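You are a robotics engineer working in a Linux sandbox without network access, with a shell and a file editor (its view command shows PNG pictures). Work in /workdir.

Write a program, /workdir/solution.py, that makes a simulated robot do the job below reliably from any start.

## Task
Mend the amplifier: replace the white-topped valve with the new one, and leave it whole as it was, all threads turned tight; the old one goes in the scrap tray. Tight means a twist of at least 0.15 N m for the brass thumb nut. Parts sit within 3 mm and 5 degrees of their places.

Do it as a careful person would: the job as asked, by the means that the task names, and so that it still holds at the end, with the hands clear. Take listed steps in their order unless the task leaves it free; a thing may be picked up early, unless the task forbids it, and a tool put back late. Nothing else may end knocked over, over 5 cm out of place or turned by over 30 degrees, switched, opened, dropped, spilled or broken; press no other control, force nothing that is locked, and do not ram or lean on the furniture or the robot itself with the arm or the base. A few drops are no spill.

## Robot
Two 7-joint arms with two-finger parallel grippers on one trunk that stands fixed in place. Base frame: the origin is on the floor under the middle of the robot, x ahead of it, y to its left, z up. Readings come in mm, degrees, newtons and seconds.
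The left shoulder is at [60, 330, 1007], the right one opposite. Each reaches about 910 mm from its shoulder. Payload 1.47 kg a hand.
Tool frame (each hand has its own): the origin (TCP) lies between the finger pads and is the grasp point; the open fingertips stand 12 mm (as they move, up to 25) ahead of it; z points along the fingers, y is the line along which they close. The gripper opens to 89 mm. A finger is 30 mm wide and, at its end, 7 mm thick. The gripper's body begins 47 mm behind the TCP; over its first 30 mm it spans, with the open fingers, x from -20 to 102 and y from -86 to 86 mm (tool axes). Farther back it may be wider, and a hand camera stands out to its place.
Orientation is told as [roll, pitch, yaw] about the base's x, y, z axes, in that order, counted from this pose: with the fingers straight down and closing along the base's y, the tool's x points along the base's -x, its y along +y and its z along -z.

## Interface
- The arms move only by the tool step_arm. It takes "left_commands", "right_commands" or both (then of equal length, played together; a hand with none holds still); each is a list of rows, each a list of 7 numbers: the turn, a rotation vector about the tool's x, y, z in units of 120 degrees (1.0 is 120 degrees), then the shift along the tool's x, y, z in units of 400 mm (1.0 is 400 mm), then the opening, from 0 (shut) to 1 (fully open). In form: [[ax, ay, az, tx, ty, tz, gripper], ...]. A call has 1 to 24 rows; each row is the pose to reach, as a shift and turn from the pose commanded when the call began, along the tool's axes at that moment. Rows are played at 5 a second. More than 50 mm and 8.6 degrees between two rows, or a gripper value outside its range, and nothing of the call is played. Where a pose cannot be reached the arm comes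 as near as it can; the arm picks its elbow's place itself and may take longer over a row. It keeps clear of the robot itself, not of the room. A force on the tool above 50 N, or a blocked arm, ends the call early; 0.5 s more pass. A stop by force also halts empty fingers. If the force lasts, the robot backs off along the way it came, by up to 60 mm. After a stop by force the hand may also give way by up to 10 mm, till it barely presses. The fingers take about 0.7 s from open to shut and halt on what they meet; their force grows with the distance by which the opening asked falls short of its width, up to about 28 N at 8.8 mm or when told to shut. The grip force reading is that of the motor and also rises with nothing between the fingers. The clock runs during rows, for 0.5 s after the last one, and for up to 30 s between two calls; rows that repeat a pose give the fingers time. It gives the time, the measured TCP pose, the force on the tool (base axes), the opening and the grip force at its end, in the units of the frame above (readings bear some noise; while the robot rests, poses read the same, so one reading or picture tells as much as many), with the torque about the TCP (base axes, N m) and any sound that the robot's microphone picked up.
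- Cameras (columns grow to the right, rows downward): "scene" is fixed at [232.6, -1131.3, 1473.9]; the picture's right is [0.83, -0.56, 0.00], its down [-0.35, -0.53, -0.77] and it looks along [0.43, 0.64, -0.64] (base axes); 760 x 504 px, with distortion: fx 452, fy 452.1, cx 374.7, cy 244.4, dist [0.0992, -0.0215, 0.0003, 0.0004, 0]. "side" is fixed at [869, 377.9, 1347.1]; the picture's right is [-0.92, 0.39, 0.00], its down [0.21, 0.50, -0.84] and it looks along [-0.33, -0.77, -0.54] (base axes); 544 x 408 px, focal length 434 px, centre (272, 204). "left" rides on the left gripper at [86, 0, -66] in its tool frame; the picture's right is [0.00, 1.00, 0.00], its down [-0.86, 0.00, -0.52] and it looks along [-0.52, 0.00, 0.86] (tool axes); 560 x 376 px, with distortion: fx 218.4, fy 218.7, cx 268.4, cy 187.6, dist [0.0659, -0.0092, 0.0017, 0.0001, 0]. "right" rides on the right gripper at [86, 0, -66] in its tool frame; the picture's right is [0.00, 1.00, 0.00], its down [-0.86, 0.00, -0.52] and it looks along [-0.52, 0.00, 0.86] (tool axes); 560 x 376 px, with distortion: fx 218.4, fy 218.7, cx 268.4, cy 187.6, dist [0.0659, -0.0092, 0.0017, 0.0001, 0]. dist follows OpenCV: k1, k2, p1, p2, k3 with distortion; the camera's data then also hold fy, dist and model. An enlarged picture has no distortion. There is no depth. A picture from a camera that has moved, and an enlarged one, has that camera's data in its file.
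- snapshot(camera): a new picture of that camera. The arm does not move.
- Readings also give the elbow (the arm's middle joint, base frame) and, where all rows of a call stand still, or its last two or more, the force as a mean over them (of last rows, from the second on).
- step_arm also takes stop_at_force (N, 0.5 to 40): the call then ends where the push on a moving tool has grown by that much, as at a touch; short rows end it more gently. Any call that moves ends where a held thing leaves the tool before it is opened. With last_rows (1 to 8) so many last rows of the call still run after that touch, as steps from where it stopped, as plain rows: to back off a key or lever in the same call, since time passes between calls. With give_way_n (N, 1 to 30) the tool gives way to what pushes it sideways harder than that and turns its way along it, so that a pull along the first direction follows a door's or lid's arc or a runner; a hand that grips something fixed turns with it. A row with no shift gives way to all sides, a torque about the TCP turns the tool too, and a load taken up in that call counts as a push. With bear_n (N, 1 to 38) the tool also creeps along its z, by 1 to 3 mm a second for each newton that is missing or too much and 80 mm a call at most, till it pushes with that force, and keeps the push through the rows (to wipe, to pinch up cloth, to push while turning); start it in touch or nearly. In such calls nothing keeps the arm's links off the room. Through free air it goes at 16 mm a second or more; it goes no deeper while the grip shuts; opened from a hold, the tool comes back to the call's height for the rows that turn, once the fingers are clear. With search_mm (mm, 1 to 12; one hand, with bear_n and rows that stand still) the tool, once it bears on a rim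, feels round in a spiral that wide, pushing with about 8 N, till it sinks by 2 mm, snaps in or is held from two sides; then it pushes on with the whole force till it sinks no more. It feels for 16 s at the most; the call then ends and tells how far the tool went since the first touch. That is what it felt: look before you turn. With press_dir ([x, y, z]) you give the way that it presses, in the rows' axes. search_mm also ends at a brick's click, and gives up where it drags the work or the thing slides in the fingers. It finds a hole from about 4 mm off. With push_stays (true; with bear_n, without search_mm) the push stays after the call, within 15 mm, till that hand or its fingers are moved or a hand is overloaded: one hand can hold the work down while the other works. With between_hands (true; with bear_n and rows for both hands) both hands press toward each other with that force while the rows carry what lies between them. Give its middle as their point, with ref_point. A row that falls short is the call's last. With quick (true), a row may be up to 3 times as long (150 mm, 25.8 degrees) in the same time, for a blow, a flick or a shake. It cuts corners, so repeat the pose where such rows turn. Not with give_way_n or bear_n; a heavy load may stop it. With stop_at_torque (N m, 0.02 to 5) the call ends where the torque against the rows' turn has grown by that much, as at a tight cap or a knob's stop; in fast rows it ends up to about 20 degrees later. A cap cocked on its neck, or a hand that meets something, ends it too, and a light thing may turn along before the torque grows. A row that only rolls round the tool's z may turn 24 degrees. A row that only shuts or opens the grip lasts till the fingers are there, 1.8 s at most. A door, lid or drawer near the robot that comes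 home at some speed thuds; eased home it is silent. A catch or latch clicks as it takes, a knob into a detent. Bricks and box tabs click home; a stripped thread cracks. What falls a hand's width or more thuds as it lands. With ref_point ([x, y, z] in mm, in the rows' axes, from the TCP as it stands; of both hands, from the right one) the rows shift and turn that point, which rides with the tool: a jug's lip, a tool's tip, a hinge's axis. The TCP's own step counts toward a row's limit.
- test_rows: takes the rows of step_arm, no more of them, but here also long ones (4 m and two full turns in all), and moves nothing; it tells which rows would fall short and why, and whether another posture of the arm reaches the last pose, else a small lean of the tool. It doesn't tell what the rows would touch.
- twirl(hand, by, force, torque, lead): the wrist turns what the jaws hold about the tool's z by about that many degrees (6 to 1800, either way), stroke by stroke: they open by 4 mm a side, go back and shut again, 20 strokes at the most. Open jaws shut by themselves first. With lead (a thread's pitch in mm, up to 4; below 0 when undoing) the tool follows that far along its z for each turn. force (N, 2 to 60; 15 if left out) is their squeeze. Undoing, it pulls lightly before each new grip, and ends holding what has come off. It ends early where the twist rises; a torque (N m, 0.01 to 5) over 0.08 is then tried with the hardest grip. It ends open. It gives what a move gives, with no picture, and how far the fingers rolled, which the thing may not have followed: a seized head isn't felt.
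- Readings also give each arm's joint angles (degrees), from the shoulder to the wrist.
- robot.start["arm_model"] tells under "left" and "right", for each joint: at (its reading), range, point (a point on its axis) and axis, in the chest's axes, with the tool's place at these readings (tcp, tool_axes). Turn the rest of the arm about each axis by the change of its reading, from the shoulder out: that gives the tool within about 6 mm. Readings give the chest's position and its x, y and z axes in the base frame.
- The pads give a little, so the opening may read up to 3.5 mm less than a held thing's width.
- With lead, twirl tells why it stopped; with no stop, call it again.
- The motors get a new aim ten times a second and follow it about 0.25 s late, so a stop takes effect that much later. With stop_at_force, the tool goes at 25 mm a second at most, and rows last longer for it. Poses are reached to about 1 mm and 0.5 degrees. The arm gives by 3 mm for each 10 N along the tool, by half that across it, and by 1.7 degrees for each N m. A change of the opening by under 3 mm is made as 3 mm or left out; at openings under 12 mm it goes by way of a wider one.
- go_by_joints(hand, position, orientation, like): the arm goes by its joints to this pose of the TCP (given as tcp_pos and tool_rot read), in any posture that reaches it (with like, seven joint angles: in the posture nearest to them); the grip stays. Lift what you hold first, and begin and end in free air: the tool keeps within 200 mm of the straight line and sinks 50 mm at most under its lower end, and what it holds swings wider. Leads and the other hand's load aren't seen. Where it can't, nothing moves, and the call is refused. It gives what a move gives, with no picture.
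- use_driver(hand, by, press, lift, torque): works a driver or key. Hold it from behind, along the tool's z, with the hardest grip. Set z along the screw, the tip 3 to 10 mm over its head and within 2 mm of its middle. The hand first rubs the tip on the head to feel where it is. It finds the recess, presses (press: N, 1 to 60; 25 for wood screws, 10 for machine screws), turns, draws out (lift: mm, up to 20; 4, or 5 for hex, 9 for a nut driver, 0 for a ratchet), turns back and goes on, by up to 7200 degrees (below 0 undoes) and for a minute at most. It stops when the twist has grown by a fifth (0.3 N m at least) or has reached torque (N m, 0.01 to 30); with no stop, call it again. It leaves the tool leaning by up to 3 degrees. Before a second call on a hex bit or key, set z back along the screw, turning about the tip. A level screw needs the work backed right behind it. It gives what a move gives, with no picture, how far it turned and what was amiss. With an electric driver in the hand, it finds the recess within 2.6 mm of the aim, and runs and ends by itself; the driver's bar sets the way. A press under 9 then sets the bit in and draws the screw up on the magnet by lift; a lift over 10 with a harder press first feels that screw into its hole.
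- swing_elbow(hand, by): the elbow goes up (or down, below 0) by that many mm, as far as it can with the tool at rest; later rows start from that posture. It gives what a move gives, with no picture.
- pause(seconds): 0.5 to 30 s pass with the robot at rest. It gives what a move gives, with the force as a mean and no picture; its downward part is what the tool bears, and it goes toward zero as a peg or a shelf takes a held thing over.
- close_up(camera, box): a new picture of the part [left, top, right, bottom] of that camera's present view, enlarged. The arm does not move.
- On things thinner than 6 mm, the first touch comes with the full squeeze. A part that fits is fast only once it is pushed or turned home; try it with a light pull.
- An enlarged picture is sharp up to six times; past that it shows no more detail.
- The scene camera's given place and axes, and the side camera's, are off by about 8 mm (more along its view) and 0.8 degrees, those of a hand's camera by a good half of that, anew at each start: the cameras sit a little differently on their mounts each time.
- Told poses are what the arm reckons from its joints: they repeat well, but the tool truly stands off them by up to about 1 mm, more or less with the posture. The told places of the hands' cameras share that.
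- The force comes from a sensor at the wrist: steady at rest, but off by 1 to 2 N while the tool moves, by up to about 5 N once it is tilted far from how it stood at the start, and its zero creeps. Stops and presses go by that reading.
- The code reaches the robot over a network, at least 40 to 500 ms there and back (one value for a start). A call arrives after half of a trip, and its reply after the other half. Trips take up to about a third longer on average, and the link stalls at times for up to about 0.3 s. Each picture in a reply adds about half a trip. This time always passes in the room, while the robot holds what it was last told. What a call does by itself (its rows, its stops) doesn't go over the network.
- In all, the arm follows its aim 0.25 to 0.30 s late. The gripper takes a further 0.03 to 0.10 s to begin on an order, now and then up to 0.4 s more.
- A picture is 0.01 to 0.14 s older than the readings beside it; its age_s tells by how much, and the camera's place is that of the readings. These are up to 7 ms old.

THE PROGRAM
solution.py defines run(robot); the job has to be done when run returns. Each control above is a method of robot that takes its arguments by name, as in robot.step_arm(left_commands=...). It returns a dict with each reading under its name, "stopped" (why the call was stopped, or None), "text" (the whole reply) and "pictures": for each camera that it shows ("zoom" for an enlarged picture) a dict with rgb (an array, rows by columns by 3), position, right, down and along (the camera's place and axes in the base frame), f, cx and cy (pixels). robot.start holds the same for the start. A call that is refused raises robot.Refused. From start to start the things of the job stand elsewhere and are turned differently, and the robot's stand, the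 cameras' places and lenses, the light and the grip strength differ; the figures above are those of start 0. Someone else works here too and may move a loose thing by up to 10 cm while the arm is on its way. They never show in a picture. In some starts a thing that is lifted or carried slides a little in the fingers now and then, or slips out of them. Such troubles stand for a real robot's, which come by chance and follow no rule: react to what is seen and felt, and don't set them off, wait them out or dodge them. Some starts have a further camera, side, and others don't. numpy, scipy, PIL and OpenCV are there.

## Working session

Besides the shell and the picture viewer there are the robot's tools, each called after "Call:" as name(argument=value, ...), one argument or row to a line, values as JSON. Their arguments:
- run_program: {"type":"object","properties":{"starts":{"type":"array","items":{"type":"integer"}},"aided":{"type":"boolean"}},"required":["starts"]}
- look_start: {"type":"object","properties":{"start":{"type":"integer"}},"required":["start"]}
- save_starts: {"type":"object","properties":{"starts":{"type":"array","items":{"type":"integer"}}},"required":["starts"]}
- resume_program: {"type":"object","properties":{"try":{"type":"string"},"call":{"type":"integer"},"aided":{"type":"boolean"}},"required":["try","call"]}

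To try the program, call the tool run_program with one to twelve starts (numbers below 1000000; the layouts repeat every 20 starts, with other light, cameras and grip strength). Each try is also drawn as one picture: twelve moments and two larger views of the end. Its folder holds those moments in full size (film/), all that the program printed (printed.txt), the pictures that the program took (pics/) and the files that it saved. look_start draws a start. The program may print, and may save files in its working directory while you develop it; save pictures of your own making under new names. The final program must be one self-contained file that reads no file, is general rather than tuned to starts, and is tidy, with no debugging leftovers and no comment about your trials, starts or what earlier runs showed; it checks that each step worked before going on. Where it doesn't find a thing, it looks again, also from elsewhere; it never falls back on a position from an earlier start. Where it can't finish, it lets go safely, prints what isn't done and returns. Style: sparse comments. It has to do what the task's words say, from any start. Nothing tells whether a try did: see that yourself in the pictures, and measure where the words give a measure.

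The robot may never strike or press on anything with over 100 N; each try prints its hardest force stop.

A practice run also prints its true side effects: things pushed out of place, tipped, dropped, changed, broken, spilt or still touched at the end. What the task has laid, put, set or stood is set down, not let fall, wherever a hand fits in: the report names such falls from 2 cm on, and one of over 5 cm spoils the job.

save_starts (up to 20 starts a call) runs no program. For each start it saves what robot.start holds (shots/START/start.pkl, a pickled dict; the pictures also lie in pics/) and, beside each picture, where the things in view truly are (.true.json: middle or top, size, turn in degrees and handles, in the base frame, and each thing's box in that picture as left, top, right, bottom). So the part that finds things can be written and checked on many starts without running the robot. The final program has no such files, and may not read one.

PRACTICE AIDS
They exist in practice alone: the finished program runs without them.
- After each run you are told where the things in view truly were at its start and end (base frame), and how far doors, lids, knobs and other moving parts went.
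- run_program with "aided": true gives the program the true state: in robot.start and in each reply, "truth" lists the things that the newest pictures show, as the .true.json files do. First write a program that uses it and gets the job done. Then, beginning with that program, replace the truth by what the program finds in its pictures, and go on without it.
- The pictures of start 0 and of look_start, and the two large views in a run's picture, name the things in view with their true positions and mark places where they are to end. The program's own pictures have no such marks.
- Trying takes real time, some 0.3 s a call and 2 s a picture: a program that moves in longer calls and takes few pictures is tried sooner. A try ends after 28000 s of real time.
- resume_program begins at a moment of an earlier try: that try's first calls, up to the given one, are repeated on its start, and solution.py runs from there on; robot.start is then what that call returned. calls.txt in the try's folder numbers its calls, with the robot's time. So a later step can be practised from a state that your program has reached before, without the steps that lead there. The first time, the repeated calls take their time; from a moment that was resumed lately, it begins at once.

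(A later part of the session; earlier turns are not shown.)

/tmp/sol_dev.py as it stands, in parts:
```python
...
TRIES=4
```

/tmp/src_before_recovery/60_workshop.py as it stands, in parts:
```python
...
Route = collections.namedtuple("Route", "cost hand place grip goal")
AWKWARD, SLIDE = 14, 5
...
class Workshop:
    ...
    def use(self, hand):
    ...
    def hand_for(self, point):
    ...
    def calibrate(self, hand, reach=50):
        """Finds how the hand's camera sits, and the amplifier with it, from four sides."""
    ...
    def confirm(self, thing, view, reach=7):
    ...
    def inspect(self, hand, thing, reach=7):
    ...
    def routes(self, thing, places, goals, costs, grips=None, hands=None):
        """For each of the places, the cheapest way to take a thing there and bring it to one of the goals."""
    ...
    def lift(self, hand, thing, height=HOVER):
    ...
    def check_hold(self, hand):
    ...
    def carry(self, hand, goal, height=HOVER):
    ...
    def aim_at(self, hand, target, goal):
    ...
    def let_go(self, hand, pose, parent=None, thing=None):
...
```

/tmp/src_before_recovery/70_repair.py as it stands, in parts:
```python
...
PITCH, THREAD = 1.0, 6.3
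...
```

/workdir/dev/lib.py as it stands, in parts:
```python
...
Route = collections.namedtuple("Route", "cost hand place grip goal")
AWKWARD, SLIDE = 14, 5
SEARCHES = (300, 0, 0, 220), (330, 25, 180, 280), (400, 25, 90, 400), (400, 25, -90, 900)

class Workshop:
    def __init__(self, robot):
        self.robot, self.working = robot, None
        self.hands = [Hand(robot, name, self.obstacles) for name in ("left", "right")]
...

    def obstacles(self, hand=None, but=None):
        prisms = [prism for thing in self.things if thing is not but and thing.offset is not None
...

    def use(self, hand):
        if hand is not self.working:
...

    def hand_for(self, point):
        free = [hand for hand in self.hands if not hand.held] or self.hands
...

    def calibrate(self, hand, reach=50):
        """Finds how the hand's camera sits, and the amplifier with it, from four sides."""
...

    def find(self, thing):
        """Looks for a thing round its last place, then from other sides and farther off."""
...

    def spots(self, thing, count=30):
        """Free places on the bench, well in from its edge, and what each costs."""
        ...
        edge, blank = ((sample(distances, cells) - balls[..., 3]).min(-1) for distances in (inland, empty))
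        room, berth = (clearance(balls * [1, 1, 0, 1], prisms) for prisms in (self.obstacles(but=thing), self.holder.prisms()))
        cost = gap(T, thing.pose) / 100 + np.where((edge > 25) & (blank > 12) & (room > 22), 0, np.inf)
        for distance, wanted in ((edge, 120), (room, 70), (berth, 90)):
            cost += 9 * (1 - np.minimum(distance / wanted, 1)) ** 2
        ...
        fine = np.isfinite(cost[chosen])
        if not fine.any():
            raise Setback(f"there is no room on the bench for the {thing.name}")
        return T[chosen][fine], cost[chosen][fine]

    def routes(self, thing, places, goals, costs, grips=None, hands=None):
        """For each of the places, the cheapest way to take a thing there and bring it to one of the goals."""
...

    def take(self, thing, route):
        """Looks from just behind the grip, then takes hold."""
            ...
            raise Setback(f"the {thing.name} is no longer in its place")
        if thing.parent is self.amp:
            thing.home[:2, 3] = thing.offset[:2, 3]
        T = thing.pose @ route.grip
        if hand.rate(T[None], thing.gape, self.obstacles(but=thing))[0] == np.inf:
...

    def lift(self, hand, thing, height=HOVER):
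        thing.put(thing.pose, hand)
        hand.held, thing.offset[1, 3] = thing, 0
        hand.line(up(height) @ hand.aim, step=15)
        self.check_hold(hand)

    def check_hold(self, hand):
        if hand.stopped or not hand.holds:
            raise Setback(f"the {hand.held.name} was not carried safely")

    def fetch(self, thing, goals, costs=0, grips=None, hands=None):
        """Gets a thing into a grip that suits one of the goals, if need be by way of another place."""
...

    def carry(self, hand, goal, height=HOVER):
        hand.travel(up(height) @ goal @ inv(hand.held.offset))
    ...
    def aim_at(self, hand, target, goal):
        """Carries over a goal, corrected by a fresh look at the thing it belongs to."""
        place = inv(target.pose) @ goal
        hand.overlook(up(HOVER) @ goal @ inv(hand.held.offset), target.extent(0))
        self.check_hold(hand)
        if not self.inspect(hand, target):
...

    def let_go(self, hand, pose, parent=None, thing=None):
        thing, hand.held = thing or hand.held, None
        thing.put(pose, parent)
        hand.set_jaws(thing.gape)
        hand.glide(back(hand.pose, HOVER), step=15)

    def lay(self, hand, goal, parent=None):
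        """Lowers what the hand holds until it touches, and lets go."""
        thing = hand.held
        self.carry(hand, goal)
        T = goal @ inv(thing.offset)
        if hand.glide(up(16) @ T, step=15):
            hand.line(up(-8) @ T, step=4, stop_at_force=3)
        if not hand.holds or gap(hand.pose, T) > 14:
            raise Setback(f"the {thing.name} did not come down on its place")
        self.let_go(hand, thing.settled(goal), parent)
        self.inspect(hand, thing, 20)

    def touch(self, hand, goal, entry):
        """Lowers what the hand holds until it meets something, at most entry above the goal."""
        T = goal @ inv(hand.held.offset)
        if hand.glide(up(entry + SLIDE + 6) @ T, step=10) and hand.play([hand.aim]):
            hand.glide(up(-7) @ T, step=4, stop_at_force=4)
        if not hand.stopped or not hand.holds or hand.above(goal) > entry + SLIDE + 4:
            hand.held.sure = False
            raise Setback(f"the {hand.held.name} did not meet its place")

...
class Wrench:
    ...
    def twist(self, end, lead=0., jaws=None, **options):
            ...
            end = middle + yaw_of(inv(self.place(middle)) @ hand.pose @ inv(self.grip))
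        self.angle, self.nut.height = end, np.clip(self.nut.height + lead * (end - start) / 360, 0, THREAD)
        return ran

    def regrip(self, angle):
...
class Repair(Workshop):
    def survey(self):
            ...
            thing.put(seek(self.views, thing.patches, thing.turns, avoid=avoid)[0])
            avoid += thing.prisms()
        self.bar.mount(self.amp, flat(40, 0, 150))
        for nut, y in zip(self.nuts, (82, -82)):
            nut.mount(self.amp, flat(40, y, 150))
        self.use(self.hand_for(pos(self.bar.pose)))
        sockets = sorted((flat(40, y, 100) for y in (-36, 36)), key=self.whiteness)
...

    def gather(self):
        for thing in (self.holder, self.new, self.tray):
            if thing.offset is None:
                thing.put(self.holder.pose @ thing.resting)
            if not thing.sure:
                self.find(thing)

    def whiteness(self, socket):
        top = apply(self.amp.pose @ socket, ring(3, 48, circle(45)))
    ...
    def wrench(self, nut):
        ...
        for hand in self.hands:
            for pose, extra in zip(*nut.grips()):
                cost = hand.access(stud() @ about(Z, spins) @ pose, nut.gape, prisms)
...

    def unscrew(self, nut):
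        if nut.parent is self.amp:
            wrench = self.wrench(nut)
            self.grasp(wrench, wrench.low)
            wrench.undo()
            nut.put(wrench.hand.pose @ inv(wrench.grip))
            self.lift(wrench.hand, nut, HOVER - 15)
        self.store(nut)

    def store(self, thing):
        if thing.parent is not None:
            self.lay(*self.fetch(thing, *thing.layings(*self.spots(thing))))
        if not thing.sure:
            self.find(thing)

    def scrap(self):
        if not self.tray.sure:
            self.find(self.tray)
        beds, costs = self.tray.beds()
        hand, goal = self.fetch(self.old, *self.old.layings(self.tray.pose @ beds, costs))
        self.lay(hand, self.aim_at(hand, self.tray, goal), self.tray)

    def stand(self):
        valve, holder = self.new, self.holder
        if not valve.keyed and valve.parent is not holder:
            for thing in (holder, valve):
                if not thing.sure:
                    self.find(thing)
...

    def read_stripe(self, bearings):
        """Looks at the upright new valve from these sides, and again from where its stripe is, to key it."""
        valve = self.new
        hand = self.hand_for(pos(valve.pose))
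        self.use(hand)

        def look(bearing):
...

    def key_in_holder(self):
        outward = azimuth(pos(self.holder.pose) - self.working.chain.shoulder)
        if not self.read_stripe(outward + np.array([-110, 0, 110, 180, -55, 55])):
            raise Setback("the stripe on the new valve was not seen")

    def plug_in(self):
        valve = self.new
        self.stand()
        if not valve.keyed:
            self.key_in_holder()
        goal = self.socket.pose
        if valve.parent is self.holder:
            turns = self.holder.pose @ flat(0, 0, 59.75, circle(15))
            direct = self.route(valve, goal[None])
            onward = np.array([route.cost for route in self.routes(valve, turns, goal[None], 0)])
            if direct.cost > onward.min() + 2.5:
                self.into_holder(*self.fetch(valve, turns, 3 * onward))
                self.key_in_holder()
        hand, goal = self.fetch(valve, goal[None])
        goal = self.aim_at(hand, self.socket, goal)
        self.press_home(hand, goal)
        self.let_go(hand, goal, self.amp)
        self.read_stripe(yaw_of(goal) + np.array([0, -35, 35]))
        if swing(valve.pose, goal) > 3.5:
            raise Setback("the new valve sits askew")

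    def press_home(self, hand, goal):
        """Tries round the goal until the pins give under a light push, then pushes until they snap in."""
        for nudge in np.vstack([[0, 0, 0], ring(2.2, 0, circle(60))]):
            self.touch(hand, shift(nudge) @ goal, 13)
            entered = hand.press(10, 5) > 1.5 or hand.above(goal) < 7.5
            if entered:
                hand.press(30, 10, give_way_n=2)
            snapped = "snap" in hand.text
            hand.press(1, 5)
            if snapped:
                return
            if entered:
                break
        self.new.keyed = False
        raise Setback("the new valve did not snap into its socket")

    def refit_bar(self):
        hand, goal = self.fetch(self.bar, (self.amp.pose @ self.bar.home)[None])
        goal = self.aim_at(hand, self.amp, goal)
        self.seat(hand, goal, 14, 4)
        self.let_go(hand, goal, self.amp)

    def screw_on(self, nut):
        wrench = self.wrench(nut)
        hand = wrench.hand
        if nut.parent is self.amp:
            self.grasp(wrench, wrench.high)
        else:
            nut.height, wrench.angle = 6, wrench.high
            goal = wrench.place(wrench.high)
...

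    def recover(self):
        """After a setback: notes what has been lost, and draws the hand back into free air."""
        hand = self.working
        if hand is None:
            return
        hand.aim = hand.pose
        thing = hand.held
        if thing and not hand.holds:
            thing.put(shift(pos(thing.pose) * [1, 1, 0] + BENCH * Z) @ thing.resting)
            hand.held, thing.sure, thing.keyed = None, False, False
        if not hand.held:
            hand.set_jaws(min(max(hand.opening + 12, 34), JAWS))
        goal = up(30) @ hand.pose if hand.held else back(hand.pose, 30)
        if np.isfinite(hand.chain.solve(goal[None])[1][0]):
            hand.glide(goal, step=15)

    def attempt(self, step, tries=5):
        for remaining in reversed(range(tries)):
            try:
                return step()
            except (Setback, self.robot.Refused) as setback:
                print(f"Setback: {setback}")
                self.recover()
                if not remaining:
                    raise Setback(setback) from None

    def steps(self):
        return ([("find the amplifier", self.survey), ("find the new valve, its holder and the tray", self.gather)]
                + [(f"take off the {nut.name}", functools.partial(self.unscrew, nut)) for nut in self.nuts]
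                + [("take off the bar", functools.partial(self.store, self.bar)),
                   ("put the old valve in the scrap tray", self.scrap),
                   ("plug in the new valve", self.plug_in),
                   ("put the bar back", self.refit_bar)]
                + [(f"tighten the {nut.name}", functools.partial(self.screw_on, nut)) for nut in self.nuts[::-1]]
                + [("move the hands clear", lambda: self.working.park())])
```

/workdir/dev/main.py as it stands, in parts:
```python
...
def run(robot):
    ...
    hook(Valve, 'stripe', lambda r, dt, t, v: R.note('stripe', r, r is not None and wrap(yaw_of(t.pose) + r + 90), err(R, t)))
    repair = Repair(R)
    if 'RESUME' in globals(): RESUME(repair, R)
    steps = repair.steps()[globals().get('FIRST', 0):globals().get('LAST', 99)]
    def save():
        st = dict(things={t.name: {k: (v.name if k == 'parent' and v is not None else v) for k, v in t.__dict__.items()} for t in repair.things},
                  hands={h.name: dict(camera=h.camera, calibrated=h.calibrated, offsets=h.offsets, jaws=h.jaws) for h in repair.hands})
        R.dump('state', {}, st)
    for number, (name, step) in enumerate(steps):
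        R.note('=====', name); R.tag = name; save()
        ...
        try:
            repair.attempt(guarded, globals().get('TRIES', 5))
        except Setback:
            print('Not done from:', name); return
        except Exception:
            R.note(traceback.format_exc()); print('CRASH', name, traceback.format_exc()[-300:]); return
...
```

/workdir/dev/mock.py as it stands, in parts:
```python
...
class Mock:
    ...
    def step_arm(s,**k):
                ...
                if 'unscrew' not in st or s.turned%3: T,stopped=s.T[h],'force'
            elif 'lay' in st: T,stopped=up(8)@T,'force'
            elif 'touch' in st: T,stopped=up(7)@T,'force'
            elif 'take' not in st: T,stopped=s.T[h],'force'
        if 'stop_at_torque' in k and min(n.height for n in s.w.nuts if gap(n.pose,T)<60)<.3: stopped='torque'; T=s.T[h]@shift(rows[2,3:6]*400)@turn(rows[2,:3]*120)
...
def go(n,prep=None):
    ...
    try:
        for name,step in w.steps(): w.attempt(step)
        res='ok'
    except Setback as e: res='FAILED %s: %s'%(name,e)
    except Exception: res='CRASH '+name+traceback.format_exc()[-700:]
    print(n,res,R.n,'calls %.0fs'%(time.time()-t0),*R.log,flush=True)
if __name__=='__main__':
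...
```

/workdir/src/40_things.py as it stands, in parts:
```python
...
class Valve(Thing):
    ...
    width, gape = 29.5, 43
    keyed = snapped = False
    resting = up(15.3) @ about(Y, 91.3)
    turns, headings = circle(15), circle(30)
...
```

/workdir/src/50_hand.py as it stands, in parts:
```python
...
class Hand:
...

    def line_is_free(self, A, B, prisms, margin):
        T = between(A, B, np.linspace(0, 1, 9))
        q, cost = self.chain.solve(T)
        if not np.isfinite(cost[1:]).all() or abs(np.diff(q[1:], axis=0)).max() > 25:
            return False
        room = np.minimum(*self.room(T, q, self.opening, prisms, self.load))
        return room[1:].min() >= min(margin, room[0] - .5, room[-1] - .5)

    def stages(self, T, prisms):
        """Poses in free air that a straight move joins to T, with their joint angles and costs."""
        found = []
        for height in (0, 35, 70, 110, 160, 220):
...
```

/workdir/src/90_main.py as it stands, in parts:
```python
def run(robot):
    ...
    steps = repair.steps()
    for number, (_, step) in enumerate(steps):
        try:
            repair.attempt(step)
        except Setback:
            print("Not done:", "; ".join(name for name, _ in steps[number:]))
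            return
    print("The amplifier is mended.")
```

```bash
cd /workdir && python - <<'E'
import sys; sys.path.insert(0,'dev')
from ed import *
cut('50','    def line_is_free(','    def stages(','''    def line_is_free(self, A, B, prisms, margin):
        """Whether a straight move keeps the margin; near its ends it may be as tight as they are."""
        T = between(A, B, np.linspace(0, 1, max(int(gap(A, B) / 16), 9)))
        q, cost = self.chain.solve(T)
        if not np.isfinite(cost[1:]).all() or abs(np.diff(q[1:], axis=0)).max() > 25:
            return False
        room = np.minimum(*self.room(T, q, self.opening, prisms, self.load))
        tight = [room[end] - .5 + .1 * np.linalg.norm(pos(T - T[end])[:, :2], axis=1) for end in (0, -1)]
        return (room >= np.minimum(np.minimum(*tight), margin)).all()

''')
sub('60','SEARCHES = (300, 0, 0, 220), (330, 25, 180, 280), (400, 25, 90, 400), (400, 25, -90, 900)','LOOKOUTS = (300, 20, 180, 220), (330, 30, 70, 280), (350, 30, -70, 400), (420, 10, 0, 900)')
sub('60','self.robot, self.working = robot, None','self.robot, self.working, self.blocked = robot, None, []')
cut('60','    def obstacles(','    def use(','''    def standing(self, but=None):
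        return [thing for thing in self.things if thing is not but and thing.offset is not None and not thing.in_hand]

    def obstacles(self, hand=None, but=None):
        prisms = [prism for thing in self.standing(but) for prism in thing.prisms()]
        return prisms + [(*pos(other.pose)[:2], 0, 0, 0, 115, 2000) for other in self.hands if hand not in (None, other)]

''')
cut('60','    def hand_for(','    def calibrate(','''    def observer(self, point):
        """Readies the hand that is best placed to look at a point."""
        hand = min(self.hands, key=lambda h: np.linalg.norm(point - h.chain.shoulder) - 130 * h.calibrated)
        self.use(hand)
        return hand

''')
cut('60','    def find(self','    def spots(','''    def need(self, *things):
        for thing in things:
            if not thing.sure:
                self.find(thing)

    def find(self, thing):
        """Looks for a thing where it last sat, then on the bench, then for its having toppled."""
        parent, offset = (thing.parent, thing.offset) if thing.parent else thing.perch or (None, None)
        if parent and not self.recognise(parent):
            self.find(parent)
        if parent and self.perched(thing, thing.seated(parent.pose @ offset), parent) or self.search(thing):
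            return
        if not (parent and self.perched(thing, thing.toppled(parent.pose @ offset))):
            raise Setback(f"the {thing.name} was not found")

    def glances(self, point, distance, tilt, extent, subject):
        """Enlarged views of a point from two sides, in which the other things are masked."""
        hand = self.observer(point)
        for side, more in ((180, 0), (60, 12)):
            if hand.face(point, distance, tilt + more, side + azimuth(point - hand.chain.shoulder)):
                yield self.masked(hand.close_up(extent), subject)

    def masked(self, view, subject):
        view.blockers = np.vstack([view.blockers] + [placed(other.pose, other.balls) for other in self.standing(subject)
                                                     if other.sure and other is not subject.parent])
        return view

    def recognise(self, thing, reach=7):
        """Whether a thing is within reach of where it is thought to be."""
        for view in self.glances(pos(thing.pose), thing.viewing, thing.obliquity, thing.extent(reach + 16), thing):
            if reach > 7:
                thing.put(thing.fit(view, reach)[0], thing.parent)
            if self.confirm(thing, view, 7 if reach == 7 else 3):
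                return True
        return False

    def perched(self, thing, guesses, parent=None):
        if not guesses:
            return False
        poses = np.array([pose for pose, _ in guesses])
        extent = apply(poses @ inv(thing.pose), thing.extent(22)).reshape(-1, 3)
        for view in self.glances(pos(poses).mean(0), thing.viewing + 20, 25, extent, thing):
            pose, support = best(locate(view, thing.outline, pose, spread) for pose, spread in guesses)
            if support > thing.least_support:
                thing.put(pose, parent)
                thing.sure, thing.propped = True, parent is None
                return True
        return False

    def lookouts(self, point):
        """Views of the bench round a point, from ever farther off, each with the radius that it is good for."""
        for distance, tilt, side, radius in LOOKOUTS:
            hand = self.observer(point)
            if hand.face(point, distance, tilt, side + azimuth(point - hand.chain.shoulder)):
                self.views.append(hand.snapshot())
                yield self.views[-1], radius
        for camera in self.fixed:
            yield View(self.robot.snapshot(camera=camera)["pictures"][camera]), 900

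    def search(self, thing):
        if not thing.patches:
            return False
        before, last, views, avoid, props = copy.copy(thing), flat(*pos(thing.pose)[:2], BENCH), [], [], []
        others = [other for other in self.standing(thing) if other.parent is not thing and other.sure]
        for other in others:
            (avoid if thing.shuns(other) else props).extend(other.prisms())
        for view, radius in self.lookouts(pos(last)):
            views.append(view if thing is self.amp else self.masked(view, thing))
            for group in (views[-1:], views):
                spot, score = seek(group, thing.patches, thing.turns, around(pos(last), radius), 3 if radius < 300 else 5,
                                   avoid, props if isinstance(thing, Nut) else ())
                if score > .3:
                    thing.lose(spot)
                    thing.propped = thing is self.new and gap(spot, self.holder.pose) < 95
                    if thing is self.amp:
                        self.calibrate(self.observer(pos(spot)))
                    if thing.sure or self.recognise(thing, 14):
                        return True
                    vars(thing).update(vars(before))
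                    avoid.append((*pos(spot)[:2], 0, 0, 0, 30, 2000))
        return False

''')
sub('60','def spots(self, thing, count=30):','def spots(self, thing, count=20):')
sub('60','''        room, berth = (clearance(balls * [1, 1, 0, 1], prisms) for prisms in (self.obstacles(but=thing), self.holder.prisms()))
''','''        room, berth = (clearance(balls * [1, 1, 0, 1], prisms)
                       for prisms in (self.obstacles(but=thing) + self.blocked, self.holder.prisms()))
''')
sub('60','''        if not fine.any():
            raise Setback(f"there is no room''','''        if not fine.any():
            if not thing.in_hand:
                list(self.lookouts(pos(thing.pose) * [1, 1, 0] + BENCH * Z))
            raise Setback(f"there is no room''')
cut('60','    def routes(','    def take(','''    def routes(self, thing, places, goals, costs=0, grips=None, hands=None):
        """For each of the places, the cheapest way to take a thing there and bring it to one of the goals."""
        prisms, found = self.obstacles(but=thing), [NO_ROUTE] * len(places)
        poses, extra = grips or thing.grips(places[0])
        moves = swing(places[:, None], goals) / 120 + costs
        for hand in hands or self.hands:
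            take = hand.access(places[:, None] @ poses, thing.gape, prisms) + extra
            take += (hand is not self.working) + 2 * (not hand.calibrated)
            usable = np.flatnonzero(np.isfinite(take).any(0))
            if len(usable):
                give = hand.access(goals[:, None] @ poses[usable], thing.gape, prisms)
                for i, place in enumerate(places):
                    total = take[i, usable] + give + moves[i, :, None]
                    g, k = np.unravel_index(total.argmin(), total.shape)
                    if total[g, k] < found[i].cost:
                        found[i] = Route(total[g, k], hand, place, poses[usable[k]], goals[g])
        return found

    def route(self, thing, goals, costs=0, grips=None, hands=None):
        places, hand = thing.places(), thing.parent
        if not thing.in_hand:
            return min(self.routes(thing, places, goals, costs, grips, hands), key=lambda route: route.cost)
        poses = inv(places) @ hand.pose
        total = hand.access(goals @ poses[:, None], thing.gape, self.obstacles()) + swing(places[:, None], goals) / 120 + costs
        i, g = np.unravel_index(total.argmin(), total.shape)
        return Route(total[i, g], hand, places[i], poses[i], goals[g]) if total[i, g] < np.inf else NO_ROUTE

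''')
sub('60','AWKWARD, SLIDE = 14, 5','NO_ROUTE = Route(np.inf, None, None, None, None)\nAWKWARD, SLIDE = 14, 5')
sub('60','''        if thing.parent is self.amp:
            thing.home[:2, 3] = thing.offset[:2, 3]
''','''        if thing.parent is self.amp and thing.home is not None:
            thing.home[:2, 3] = thing.offset[:2, 3]
''')
cut('60','    def lift(','    def check_hold','''    def lift(self, hand, thing, height=HOVER):
        thing.perch = thing.parent and (thing.parent, thing.offset)
        thing.put(thing.pose, hand)
        hand.held, thing.offset[1, 3] = thing, 0
        hand.line(up(height) @ hand.aim, step=15, stop_at_force=22)
        self.check_hold(hand)

''')
cut('60','    def fetch(','    def carry(','''    def pick(self, thing, route):
        if thing.in_hand:
            thing.put(route.place, route.hand)
        else:
            self.take(thing, route)
            self.lift(route.hand, thing)
        return route.hand, route.goal

    def fetch(self, thing, goals, costs=0, grips=None, hands=None):
        """Gets a thing into a grip that suits one of the goals, if need be by way of another place."""
        for _ in range(4):
            self.need(thing)
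            route = self.route(thing, goals, costs, grips, hands)
            if route.cost - np.min(costs) > AWKWARD and self.relay(thing, route, goals, costs, grips, hands):
                continue
            if route.hand is None:
                break
            return self.pick(thing, route)
        raise Setback(f"no hand can bring the {thing.name} where it belongs")

    def relay(self, thing, direct, *task):
        """Sets a thing down where it can be taken better, if there is such a place."""
        spots, costs = self.spots(thing, 12)
        onward = np.array([route.cost for route in self.routes(thing, spots @ thing.resting, *task)])
        fine = onward < direct.cost - 4
        route = self.route(thing, *thing.layings(spots[fine], costs[fine] + onward[fine])) if fine.any() else NO_ROUTE
        if route.hand:
            self.lay(*self.pick(thing, route))
        return bool(route.hand)

    def store(self, thing):
        """Sees to it that a thing rests on the bench, the right way up."""
        for _ in range(6):
            self.need(thing)
            if thing.stored:
                return
            route = self.route(thing, *thing.layings(*self.spots(thing)))
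            if route.hand is None:
                break
            self.lay(*self.pick(thing, route))
        raise Setback(f"the {thing.name} could not be laid on the bench")

''')
sub('60','''        place = inv(target.pose) @ goal
''','''        place = inv(target.pose) @ goal
        hand.held.perch = target, inv(target.pose) @ hand.held.settled(goal) if target is self.tray else place
''')
cut('60','    def let_go(','    def touch(','''    def let_go(self, hand, pose, parent=None, thing=None):
        thing, hand.held = thing or hand.held, None
        thing.put(pose, parent)
        thing.perch, thing.propped = parent and (parent, thing.offset), False
        hand.set_jaws(thing.gape)
        hand.glide(back(hand.pose, HOVER), step=15)

    def lay(self, hand, goal, parent=None):
        """Lowers what the hand holds until it touches, and lets go."""
        thing = hand.held
        self.carry(hand, goal)
        T = goal @ inv(thing.offset)
        if hand.glide(up(16) @ T, step=5, stop_at_force=8):
            hand.line(up(-8) @ T, step=4, stop_at_force=3)
        if hand.holds and 9 < hand.above(goal) < 25:
            hand.press(6, 6)
        if not hand.holds or hand.above(goal) > 14:
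            self.blocked += thing.prisms()
            raise Setback(f"the {thing.name} did not come down on its place")
        self.let_go(hand, thing.settled(goal), parent)
        self.inspect(hand, thing, 20)

''')
sub('60','''            hand.held.sure = False
            raise Setback(f"the {hand.held.name} did not meet''','''            raise Setback(f"the {hand.held.name} did not meet''')
sub('60','''                hand.held.sure = False
''','')
# ---- repair
sub('70','''        self.angle, self.nut.height = end, np.clip(self.nut.height + lead * (end - start) / 360, 0, THREAD)
''','''        self.angle, self.nut.height = end, np.clip(self.nut.height + lead * (end - start) / 360, 0, THREAD)
        self.nut.put(self.place(0), self.nut.parent)
''')
sub('70','''            avoid += thing.prisms()
''','''            avoid += thing.prisms()
        self.leaflet.sure = True
''')
sub('70','self.use(self.hand_for(pos(self.bar.pose)))','self.observer(pos(self.bar.pose))')
cut('70','    def gather(','    def whiteness','''    def gather(self):
        self.need(self.holder)
        if self.new.offset is None:
            self.new.put(self.holder.pose @ self.new.resting)
        self.need(self.new, self.tray)

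''')
sub('70','zip(*nut.grips())','zip(*nut.grips(stud(), [0]))')
cut('70','    def unscrew(','    def read_stripe','''    def unscrew(self, nut):
        self.need(nut)
        if nut.parent is self.amp:
            wrench = self.wrench(nut)
            self.grasp(wrench, wrench.low)
            wrench.undo()
            nut.put(wrench.hand.pose @ inv(wrench.grip), self.amp)
            self.lift(wrench.hand, nut, HOVER - 15)
            nut.height, nut.perch = THREAD, (self.amp, nut.home @ up(THREAD))
        self.store(nut)

    def scrap(self):
        self.need(self.tray, self.old)
        if self.old.parent is not self.tray:
            beds, costs = self.tray.beds()
            hand, goal = self.fetch(self.old, *self.old.layings(self.tray.pose @ beds, costs))
            self.lay(hand, self.aim_at(hand, self.tray, goal), self.tray)

    def into_holder(self, goals=None, costs=0):
        goals = self.holder.pose @ flat(0, 0, 59.75, circle(10)) if goals is None else goals
        hand, goal = self.fetch(self.new, goals, costs)
        self.new.keyed = False
        goal = self.aim_at(hand, self.holder, goal)
        self.seat(hand, goal, 13, 6)
        self.let_go(hand, goal, self.holder)

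''')
sub('70','''        hand = self.hand_for(pos(valve.pose))
        self.use(hand)
''','''        hand = self.observer(pos(valve.pose))
''')
cut('70','    def key_in_holder','    def press_home','''    def key_in_holder(self):
        """Finds the stripe of the new valve; if no view shows it, the valve is turned for the next look."""
        valve = self.new
        outward = azimuth(pos(valve.pose) - self.working.chain.shoulder)
        if not self.read_stripe(outward + np.array([-110, 0, 110, 180, -55, 55])):
            valve.keyed = True
            try:
                self.into_holder(valve.pose @ about(Z, np.arange(90, 271, 15)))
            finally:
                valve.keyed = False
            raise Setback("the stripe on the new valve was not seen")

    def insert(self):
        """Stands the new valve in its holder to find its key, and brings it to the socket from there."""
        valve, goals = self.new, self.socket.pose[None]
        if not valve.keyed:
            self.need(self.holder)
            if valve.parent is not self.holder:
                self.into_holder()
            self.key_in_holder()
        if valve.parent is self.holder:
            turns = self.holder.pose @ flat(0, 0, 59.75, circle(15))
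            onward = np.array([route.cost for route in self.routes(valve, turns, goals)])
            if self.route(valve, goals).cost > onward.min() + 2.5:
                self.into_holder(turns, 3 * onward)
                self.key_in_holder()
        hand, goal = self.fetch(valve, goals)
        goal = self.aim_at(hand, self.socket, goal)
        self.press_home(hand, goal)
        self.let_go(hand, goal, self.socket)
        valve.snapped = True

    def plug_in(self):
        valve = self.new
        self.need(self.socket, valve)
        if not valve.snapped:
            self.insert()
        self.read_stripe(yaw_of(self.socket.pose) + np.array([0, -35, 35]))
        if swing(valve.pose, self.socket.pose) > valve.tolerance:
            valve.snapped, valve.tolerance = False, 5
            raise Setback("the new valve sits askew")

''')
sub('40','    keyed = snapped = False\n','    keyed, snapped, tolerance = False, False, 3.8\n')
sub('70','''        self.new.keyed = False
        raise Setback("the new valve did not snap''','''        raise Setback("the new valve did not snap''')
cut('70','    def refit_bar','    def screw_on','''    def refit_bar(self):
        bar = self.bar
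        self.need(self.amp, bar)
        if bar.parent is not self.amp:
            self.store(bar)
            hand, goal = self.fetch(bar, (self.amp.pose @ bar.home)[None])
            goal = self.aim_at(hand, self.amp, goal)
            self.seat(hand, goal, 14, 4)
            self.let_go(hand, goal, self.amp)
            if not self.inspect(hand, bar, 3):
                raise Setback("the bar does not lie on its posts")

''')
sub('70','''        wrench = self.wrench(nut)
        hand = wrench.hand
        if nut.parent is self.amp:
            self.grasp(wrench, wrench.high)
        else:
''','''        self.need(self.amp, nut)
        if nut.parent is not self.amp:
            self.store(nut)
        wrench = self.wrench(nut)
        hand = wrench.hand
        if nut.parent is self.amp:
            self.grasp(wrench, wrench.high)
        else:
''')
cut('70','    def recover(','    def steps(','''    def recover(self):
        """After a setback: notes what has been lost, draws the hand back and puts down what it holds."""
        hand = self.working
        if hand is None:
            return
        hand.aim, thing = hand.pose, hand.held
        if thing and not hand.holds:
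            x, y, _ = pos(thing.pose)
            thing.lose(flat(x, y, ground(x, y, self.obstacles()), yaw_of(thing.pose)))
            hand.held = None
        if not hand.held:
            hand.set_jaws(min(max(hand.opening + 12, 34), JAWS))
        goal = up(30) @ hand.pose if hand.held else back(hand.pose, 30)
        if np.isfinite(hand.chain.solve(goal[None])[1][0]):
            hand.glide(goal, step=15, stop_at_force=25)
        if hand.held:
            self.check_hold(hand)
            self.put_down(thing)

    def put_down(self, thing):
        if thing is self.new:
            keyed, thing.keyed = thing.keyed, False
            if keyed or self.route(thing, *thing.layings(*self.spots(thing))).hand is None:
                return self.into_holder()
        self.store(thing)

    def attempt(self, step, tries=7):
        """Tells whether a step got done, recovering after each setback."""
        for number in range(tries):
            try:
                if number:
                    self.recover()
                step()
                return True
            except (Setback, self.robot.Refused) as setback:
                print(f"Setback: {setback}")
        return False

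''')
cut('90','    for number',None,'''    for number, (_, step) in enumerate(steps):
        if not repair.attempt(step):
            repair.attempt(repair.recover, 2)
            repair.attempt(steps[-1][1], 2)
            print("Not done:", "; ".join(name for name, _ in steps[number:-1]))
            return
    print("The amplifier is mended.")
''')
sub('70','''                + [("move the hands clear"''','''                + [("see the old valve in the scrap tray", self.scrap),
                   ("move the hands clear"''')
# dev harness
sub('dev/main.py','''            repair.attempt(guarded, globals().get('TRIES', 5))
        except Setback:
            print('Not done from:', name); return
''','''            if not repair.attempt(guarded, globals().get('TRIES', 7)):
                print('Not done from:', name); return
''')
sub('dev/main.py','''            except Setback as e:
                R.note('SETBACK', e); raise
''','''            finally: pass
''')
sub('dev/main.py','''    repair = Repair(R)
''','''    Setback.__init__ = lambda e, m: R.note('SETBACK', m)
    hook(Workshop, 'perched', lambda r, dt, w, t, g, *a: R.note('perched', t.name, len(g), r, err(R, t), '%.1fs' % dt))
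    repair = Repair(R)
''')
sub('dev/main.py',"(v.name if k == 'parent' and v is not None else v) for k, v in t.__dict__.items()}","(v.name if k == 'parent' and v is not None else v) for k, v in t.__dict__.items() if k != 'perch'}")
sub('dev/mock.py','''for name,step in w.steps(): w.attempt(step)
''','''for name,step in w.steps():
            if not w.attempt(step): raise Setback()
''')
sub('dev/mock.py',"elif 'lay' in st: T,stopped=up(8)@T,'force'","elif 'lay' in st and k['stop_at_force']==3: T,stopped=up(8)@T,'force'")
sub('dev/mock.py',"elif 'take' not in st: T,stopped=s.T[h],'force'","")
E
echo "TRIES=5" > dev/opt.py; dev/build.sh dev/rec.py dev/main.py dev/opt.py && (timeout 500 python dev/mock.py 3 11 2>&1 | tail -8 | cut -c1-400 & timeout 500 python dev/mock.py 7 14 2>&1 | tail -8 | cut -c1-400; wait)
```

```text
3 ok 309 calls 34s unreach@cal<use<observer fR0 sR0 bR0 oR20 nR35 nR0 bR0 sR0 fR0
11 ok 428 calls 33s unreach@cal<use<observer fR12 sL0 bR10 oL10 nR65 nR0 nR8 bR10 sL0 fR12
7 ok 336 calls 43s unreach@cal<use<observer fL0 sL0 bL10 oL10 nL110 nR65 nL8 bL10 sL0 fL0
14 ok 353 calls 29s unreach@cal<use<observer fL0 sL0 bL0 oL10 nL110 nL65 nL24 nL16 bL0 sL0 fL0
```

```bash
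cd /workdir && cat > dev/x_slip.py <<'E'

def RESUME(repair, R):
    """practice only: lets things fall so that the recovery gets exercised"""
    rng = np.random.default_rng(int(abs(R.start['left_joint angles'][0] * 100) + R.start['pictures']['scene']['rgb'].sum() % 1000))
    seen, plan = set(), {}
    lift0, play0, joints0 = Workshop.lift, Hand.play, Hand.by_joints
    def drop(hand):
        thing = hand.held; plan.clear(); T = thing.pose
        play0(hand, [hand.aim] * 4, thing.gape + 10); play0(hand, [hand.aim] * 4, 0)
        if hand.opening > 3: play0(hand, [hand.aim] * 3, thing.gape + 10); hand.opening = 0
        hand.stopped = 'the held thing left the tool'
        o = R.snapshot(camera='scene')
        c = [t for t in R.truth if t['name'] == NAMES[thing.name]]
        msg = ['DROP', thing.name, np.round(apply(inv(repair.amp.pose), [pos(T)])[0]).tolist(), '->', *[(np.round(apply(inv(repair.amp.pose), [t['centre']])[0]).tolist(), t['tilt']) for t in c]]
        R.note(*msg); print(*msg)
    def due(hand):
        if hand.held and 'k' in plan:
            plan['k'] -= 1
            if plan['k'] < 0: drop(hand); return True
    def lift(w, hand, thing, *a):
        key = thing.name, R.tag, thing.parent and thing.parent.name
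        plan.clear()
        if key not in seen and key[:2] + (None,) not in seen and rng.random() < ODDS[type(thing).__name__]: plan['k'] = rng.choice(WHEN)
        seen.add(key); lift0(w, hand, thing, *a)
    def play(hand, *a, **k):
        r = play0(hand, *a, **k)
        return False if 'stop_at_force' not in k and 'bear_n' not in k and due(hand) or k.get('stop_at_force') == 22 and due(hand) else r
    def by_joints(hand, *a):
        joints0(hand, *a); due(hand)
    Workshop.lift, Hand.play, Hand.by_joints = lift, play, by_joints
    for name in ('touch', 'let_go'):
        def wrap_(f): return lambda *a, **k: (plan.clear(), f(*a, **k))[1]
        setattr(Workshop, name, wrap_(getattr(Workshop, name)))
ODDS = dict(Nut=.7, Bar=.4, Valve=.35); WHEN = [0, 0, 1, 1, 2, 3]; TRIES = 6
E
dev/build.sh dev/rec.py dev/main.py dev/x_slip.py && python -c "import solution"
```

```text
(no output)
```

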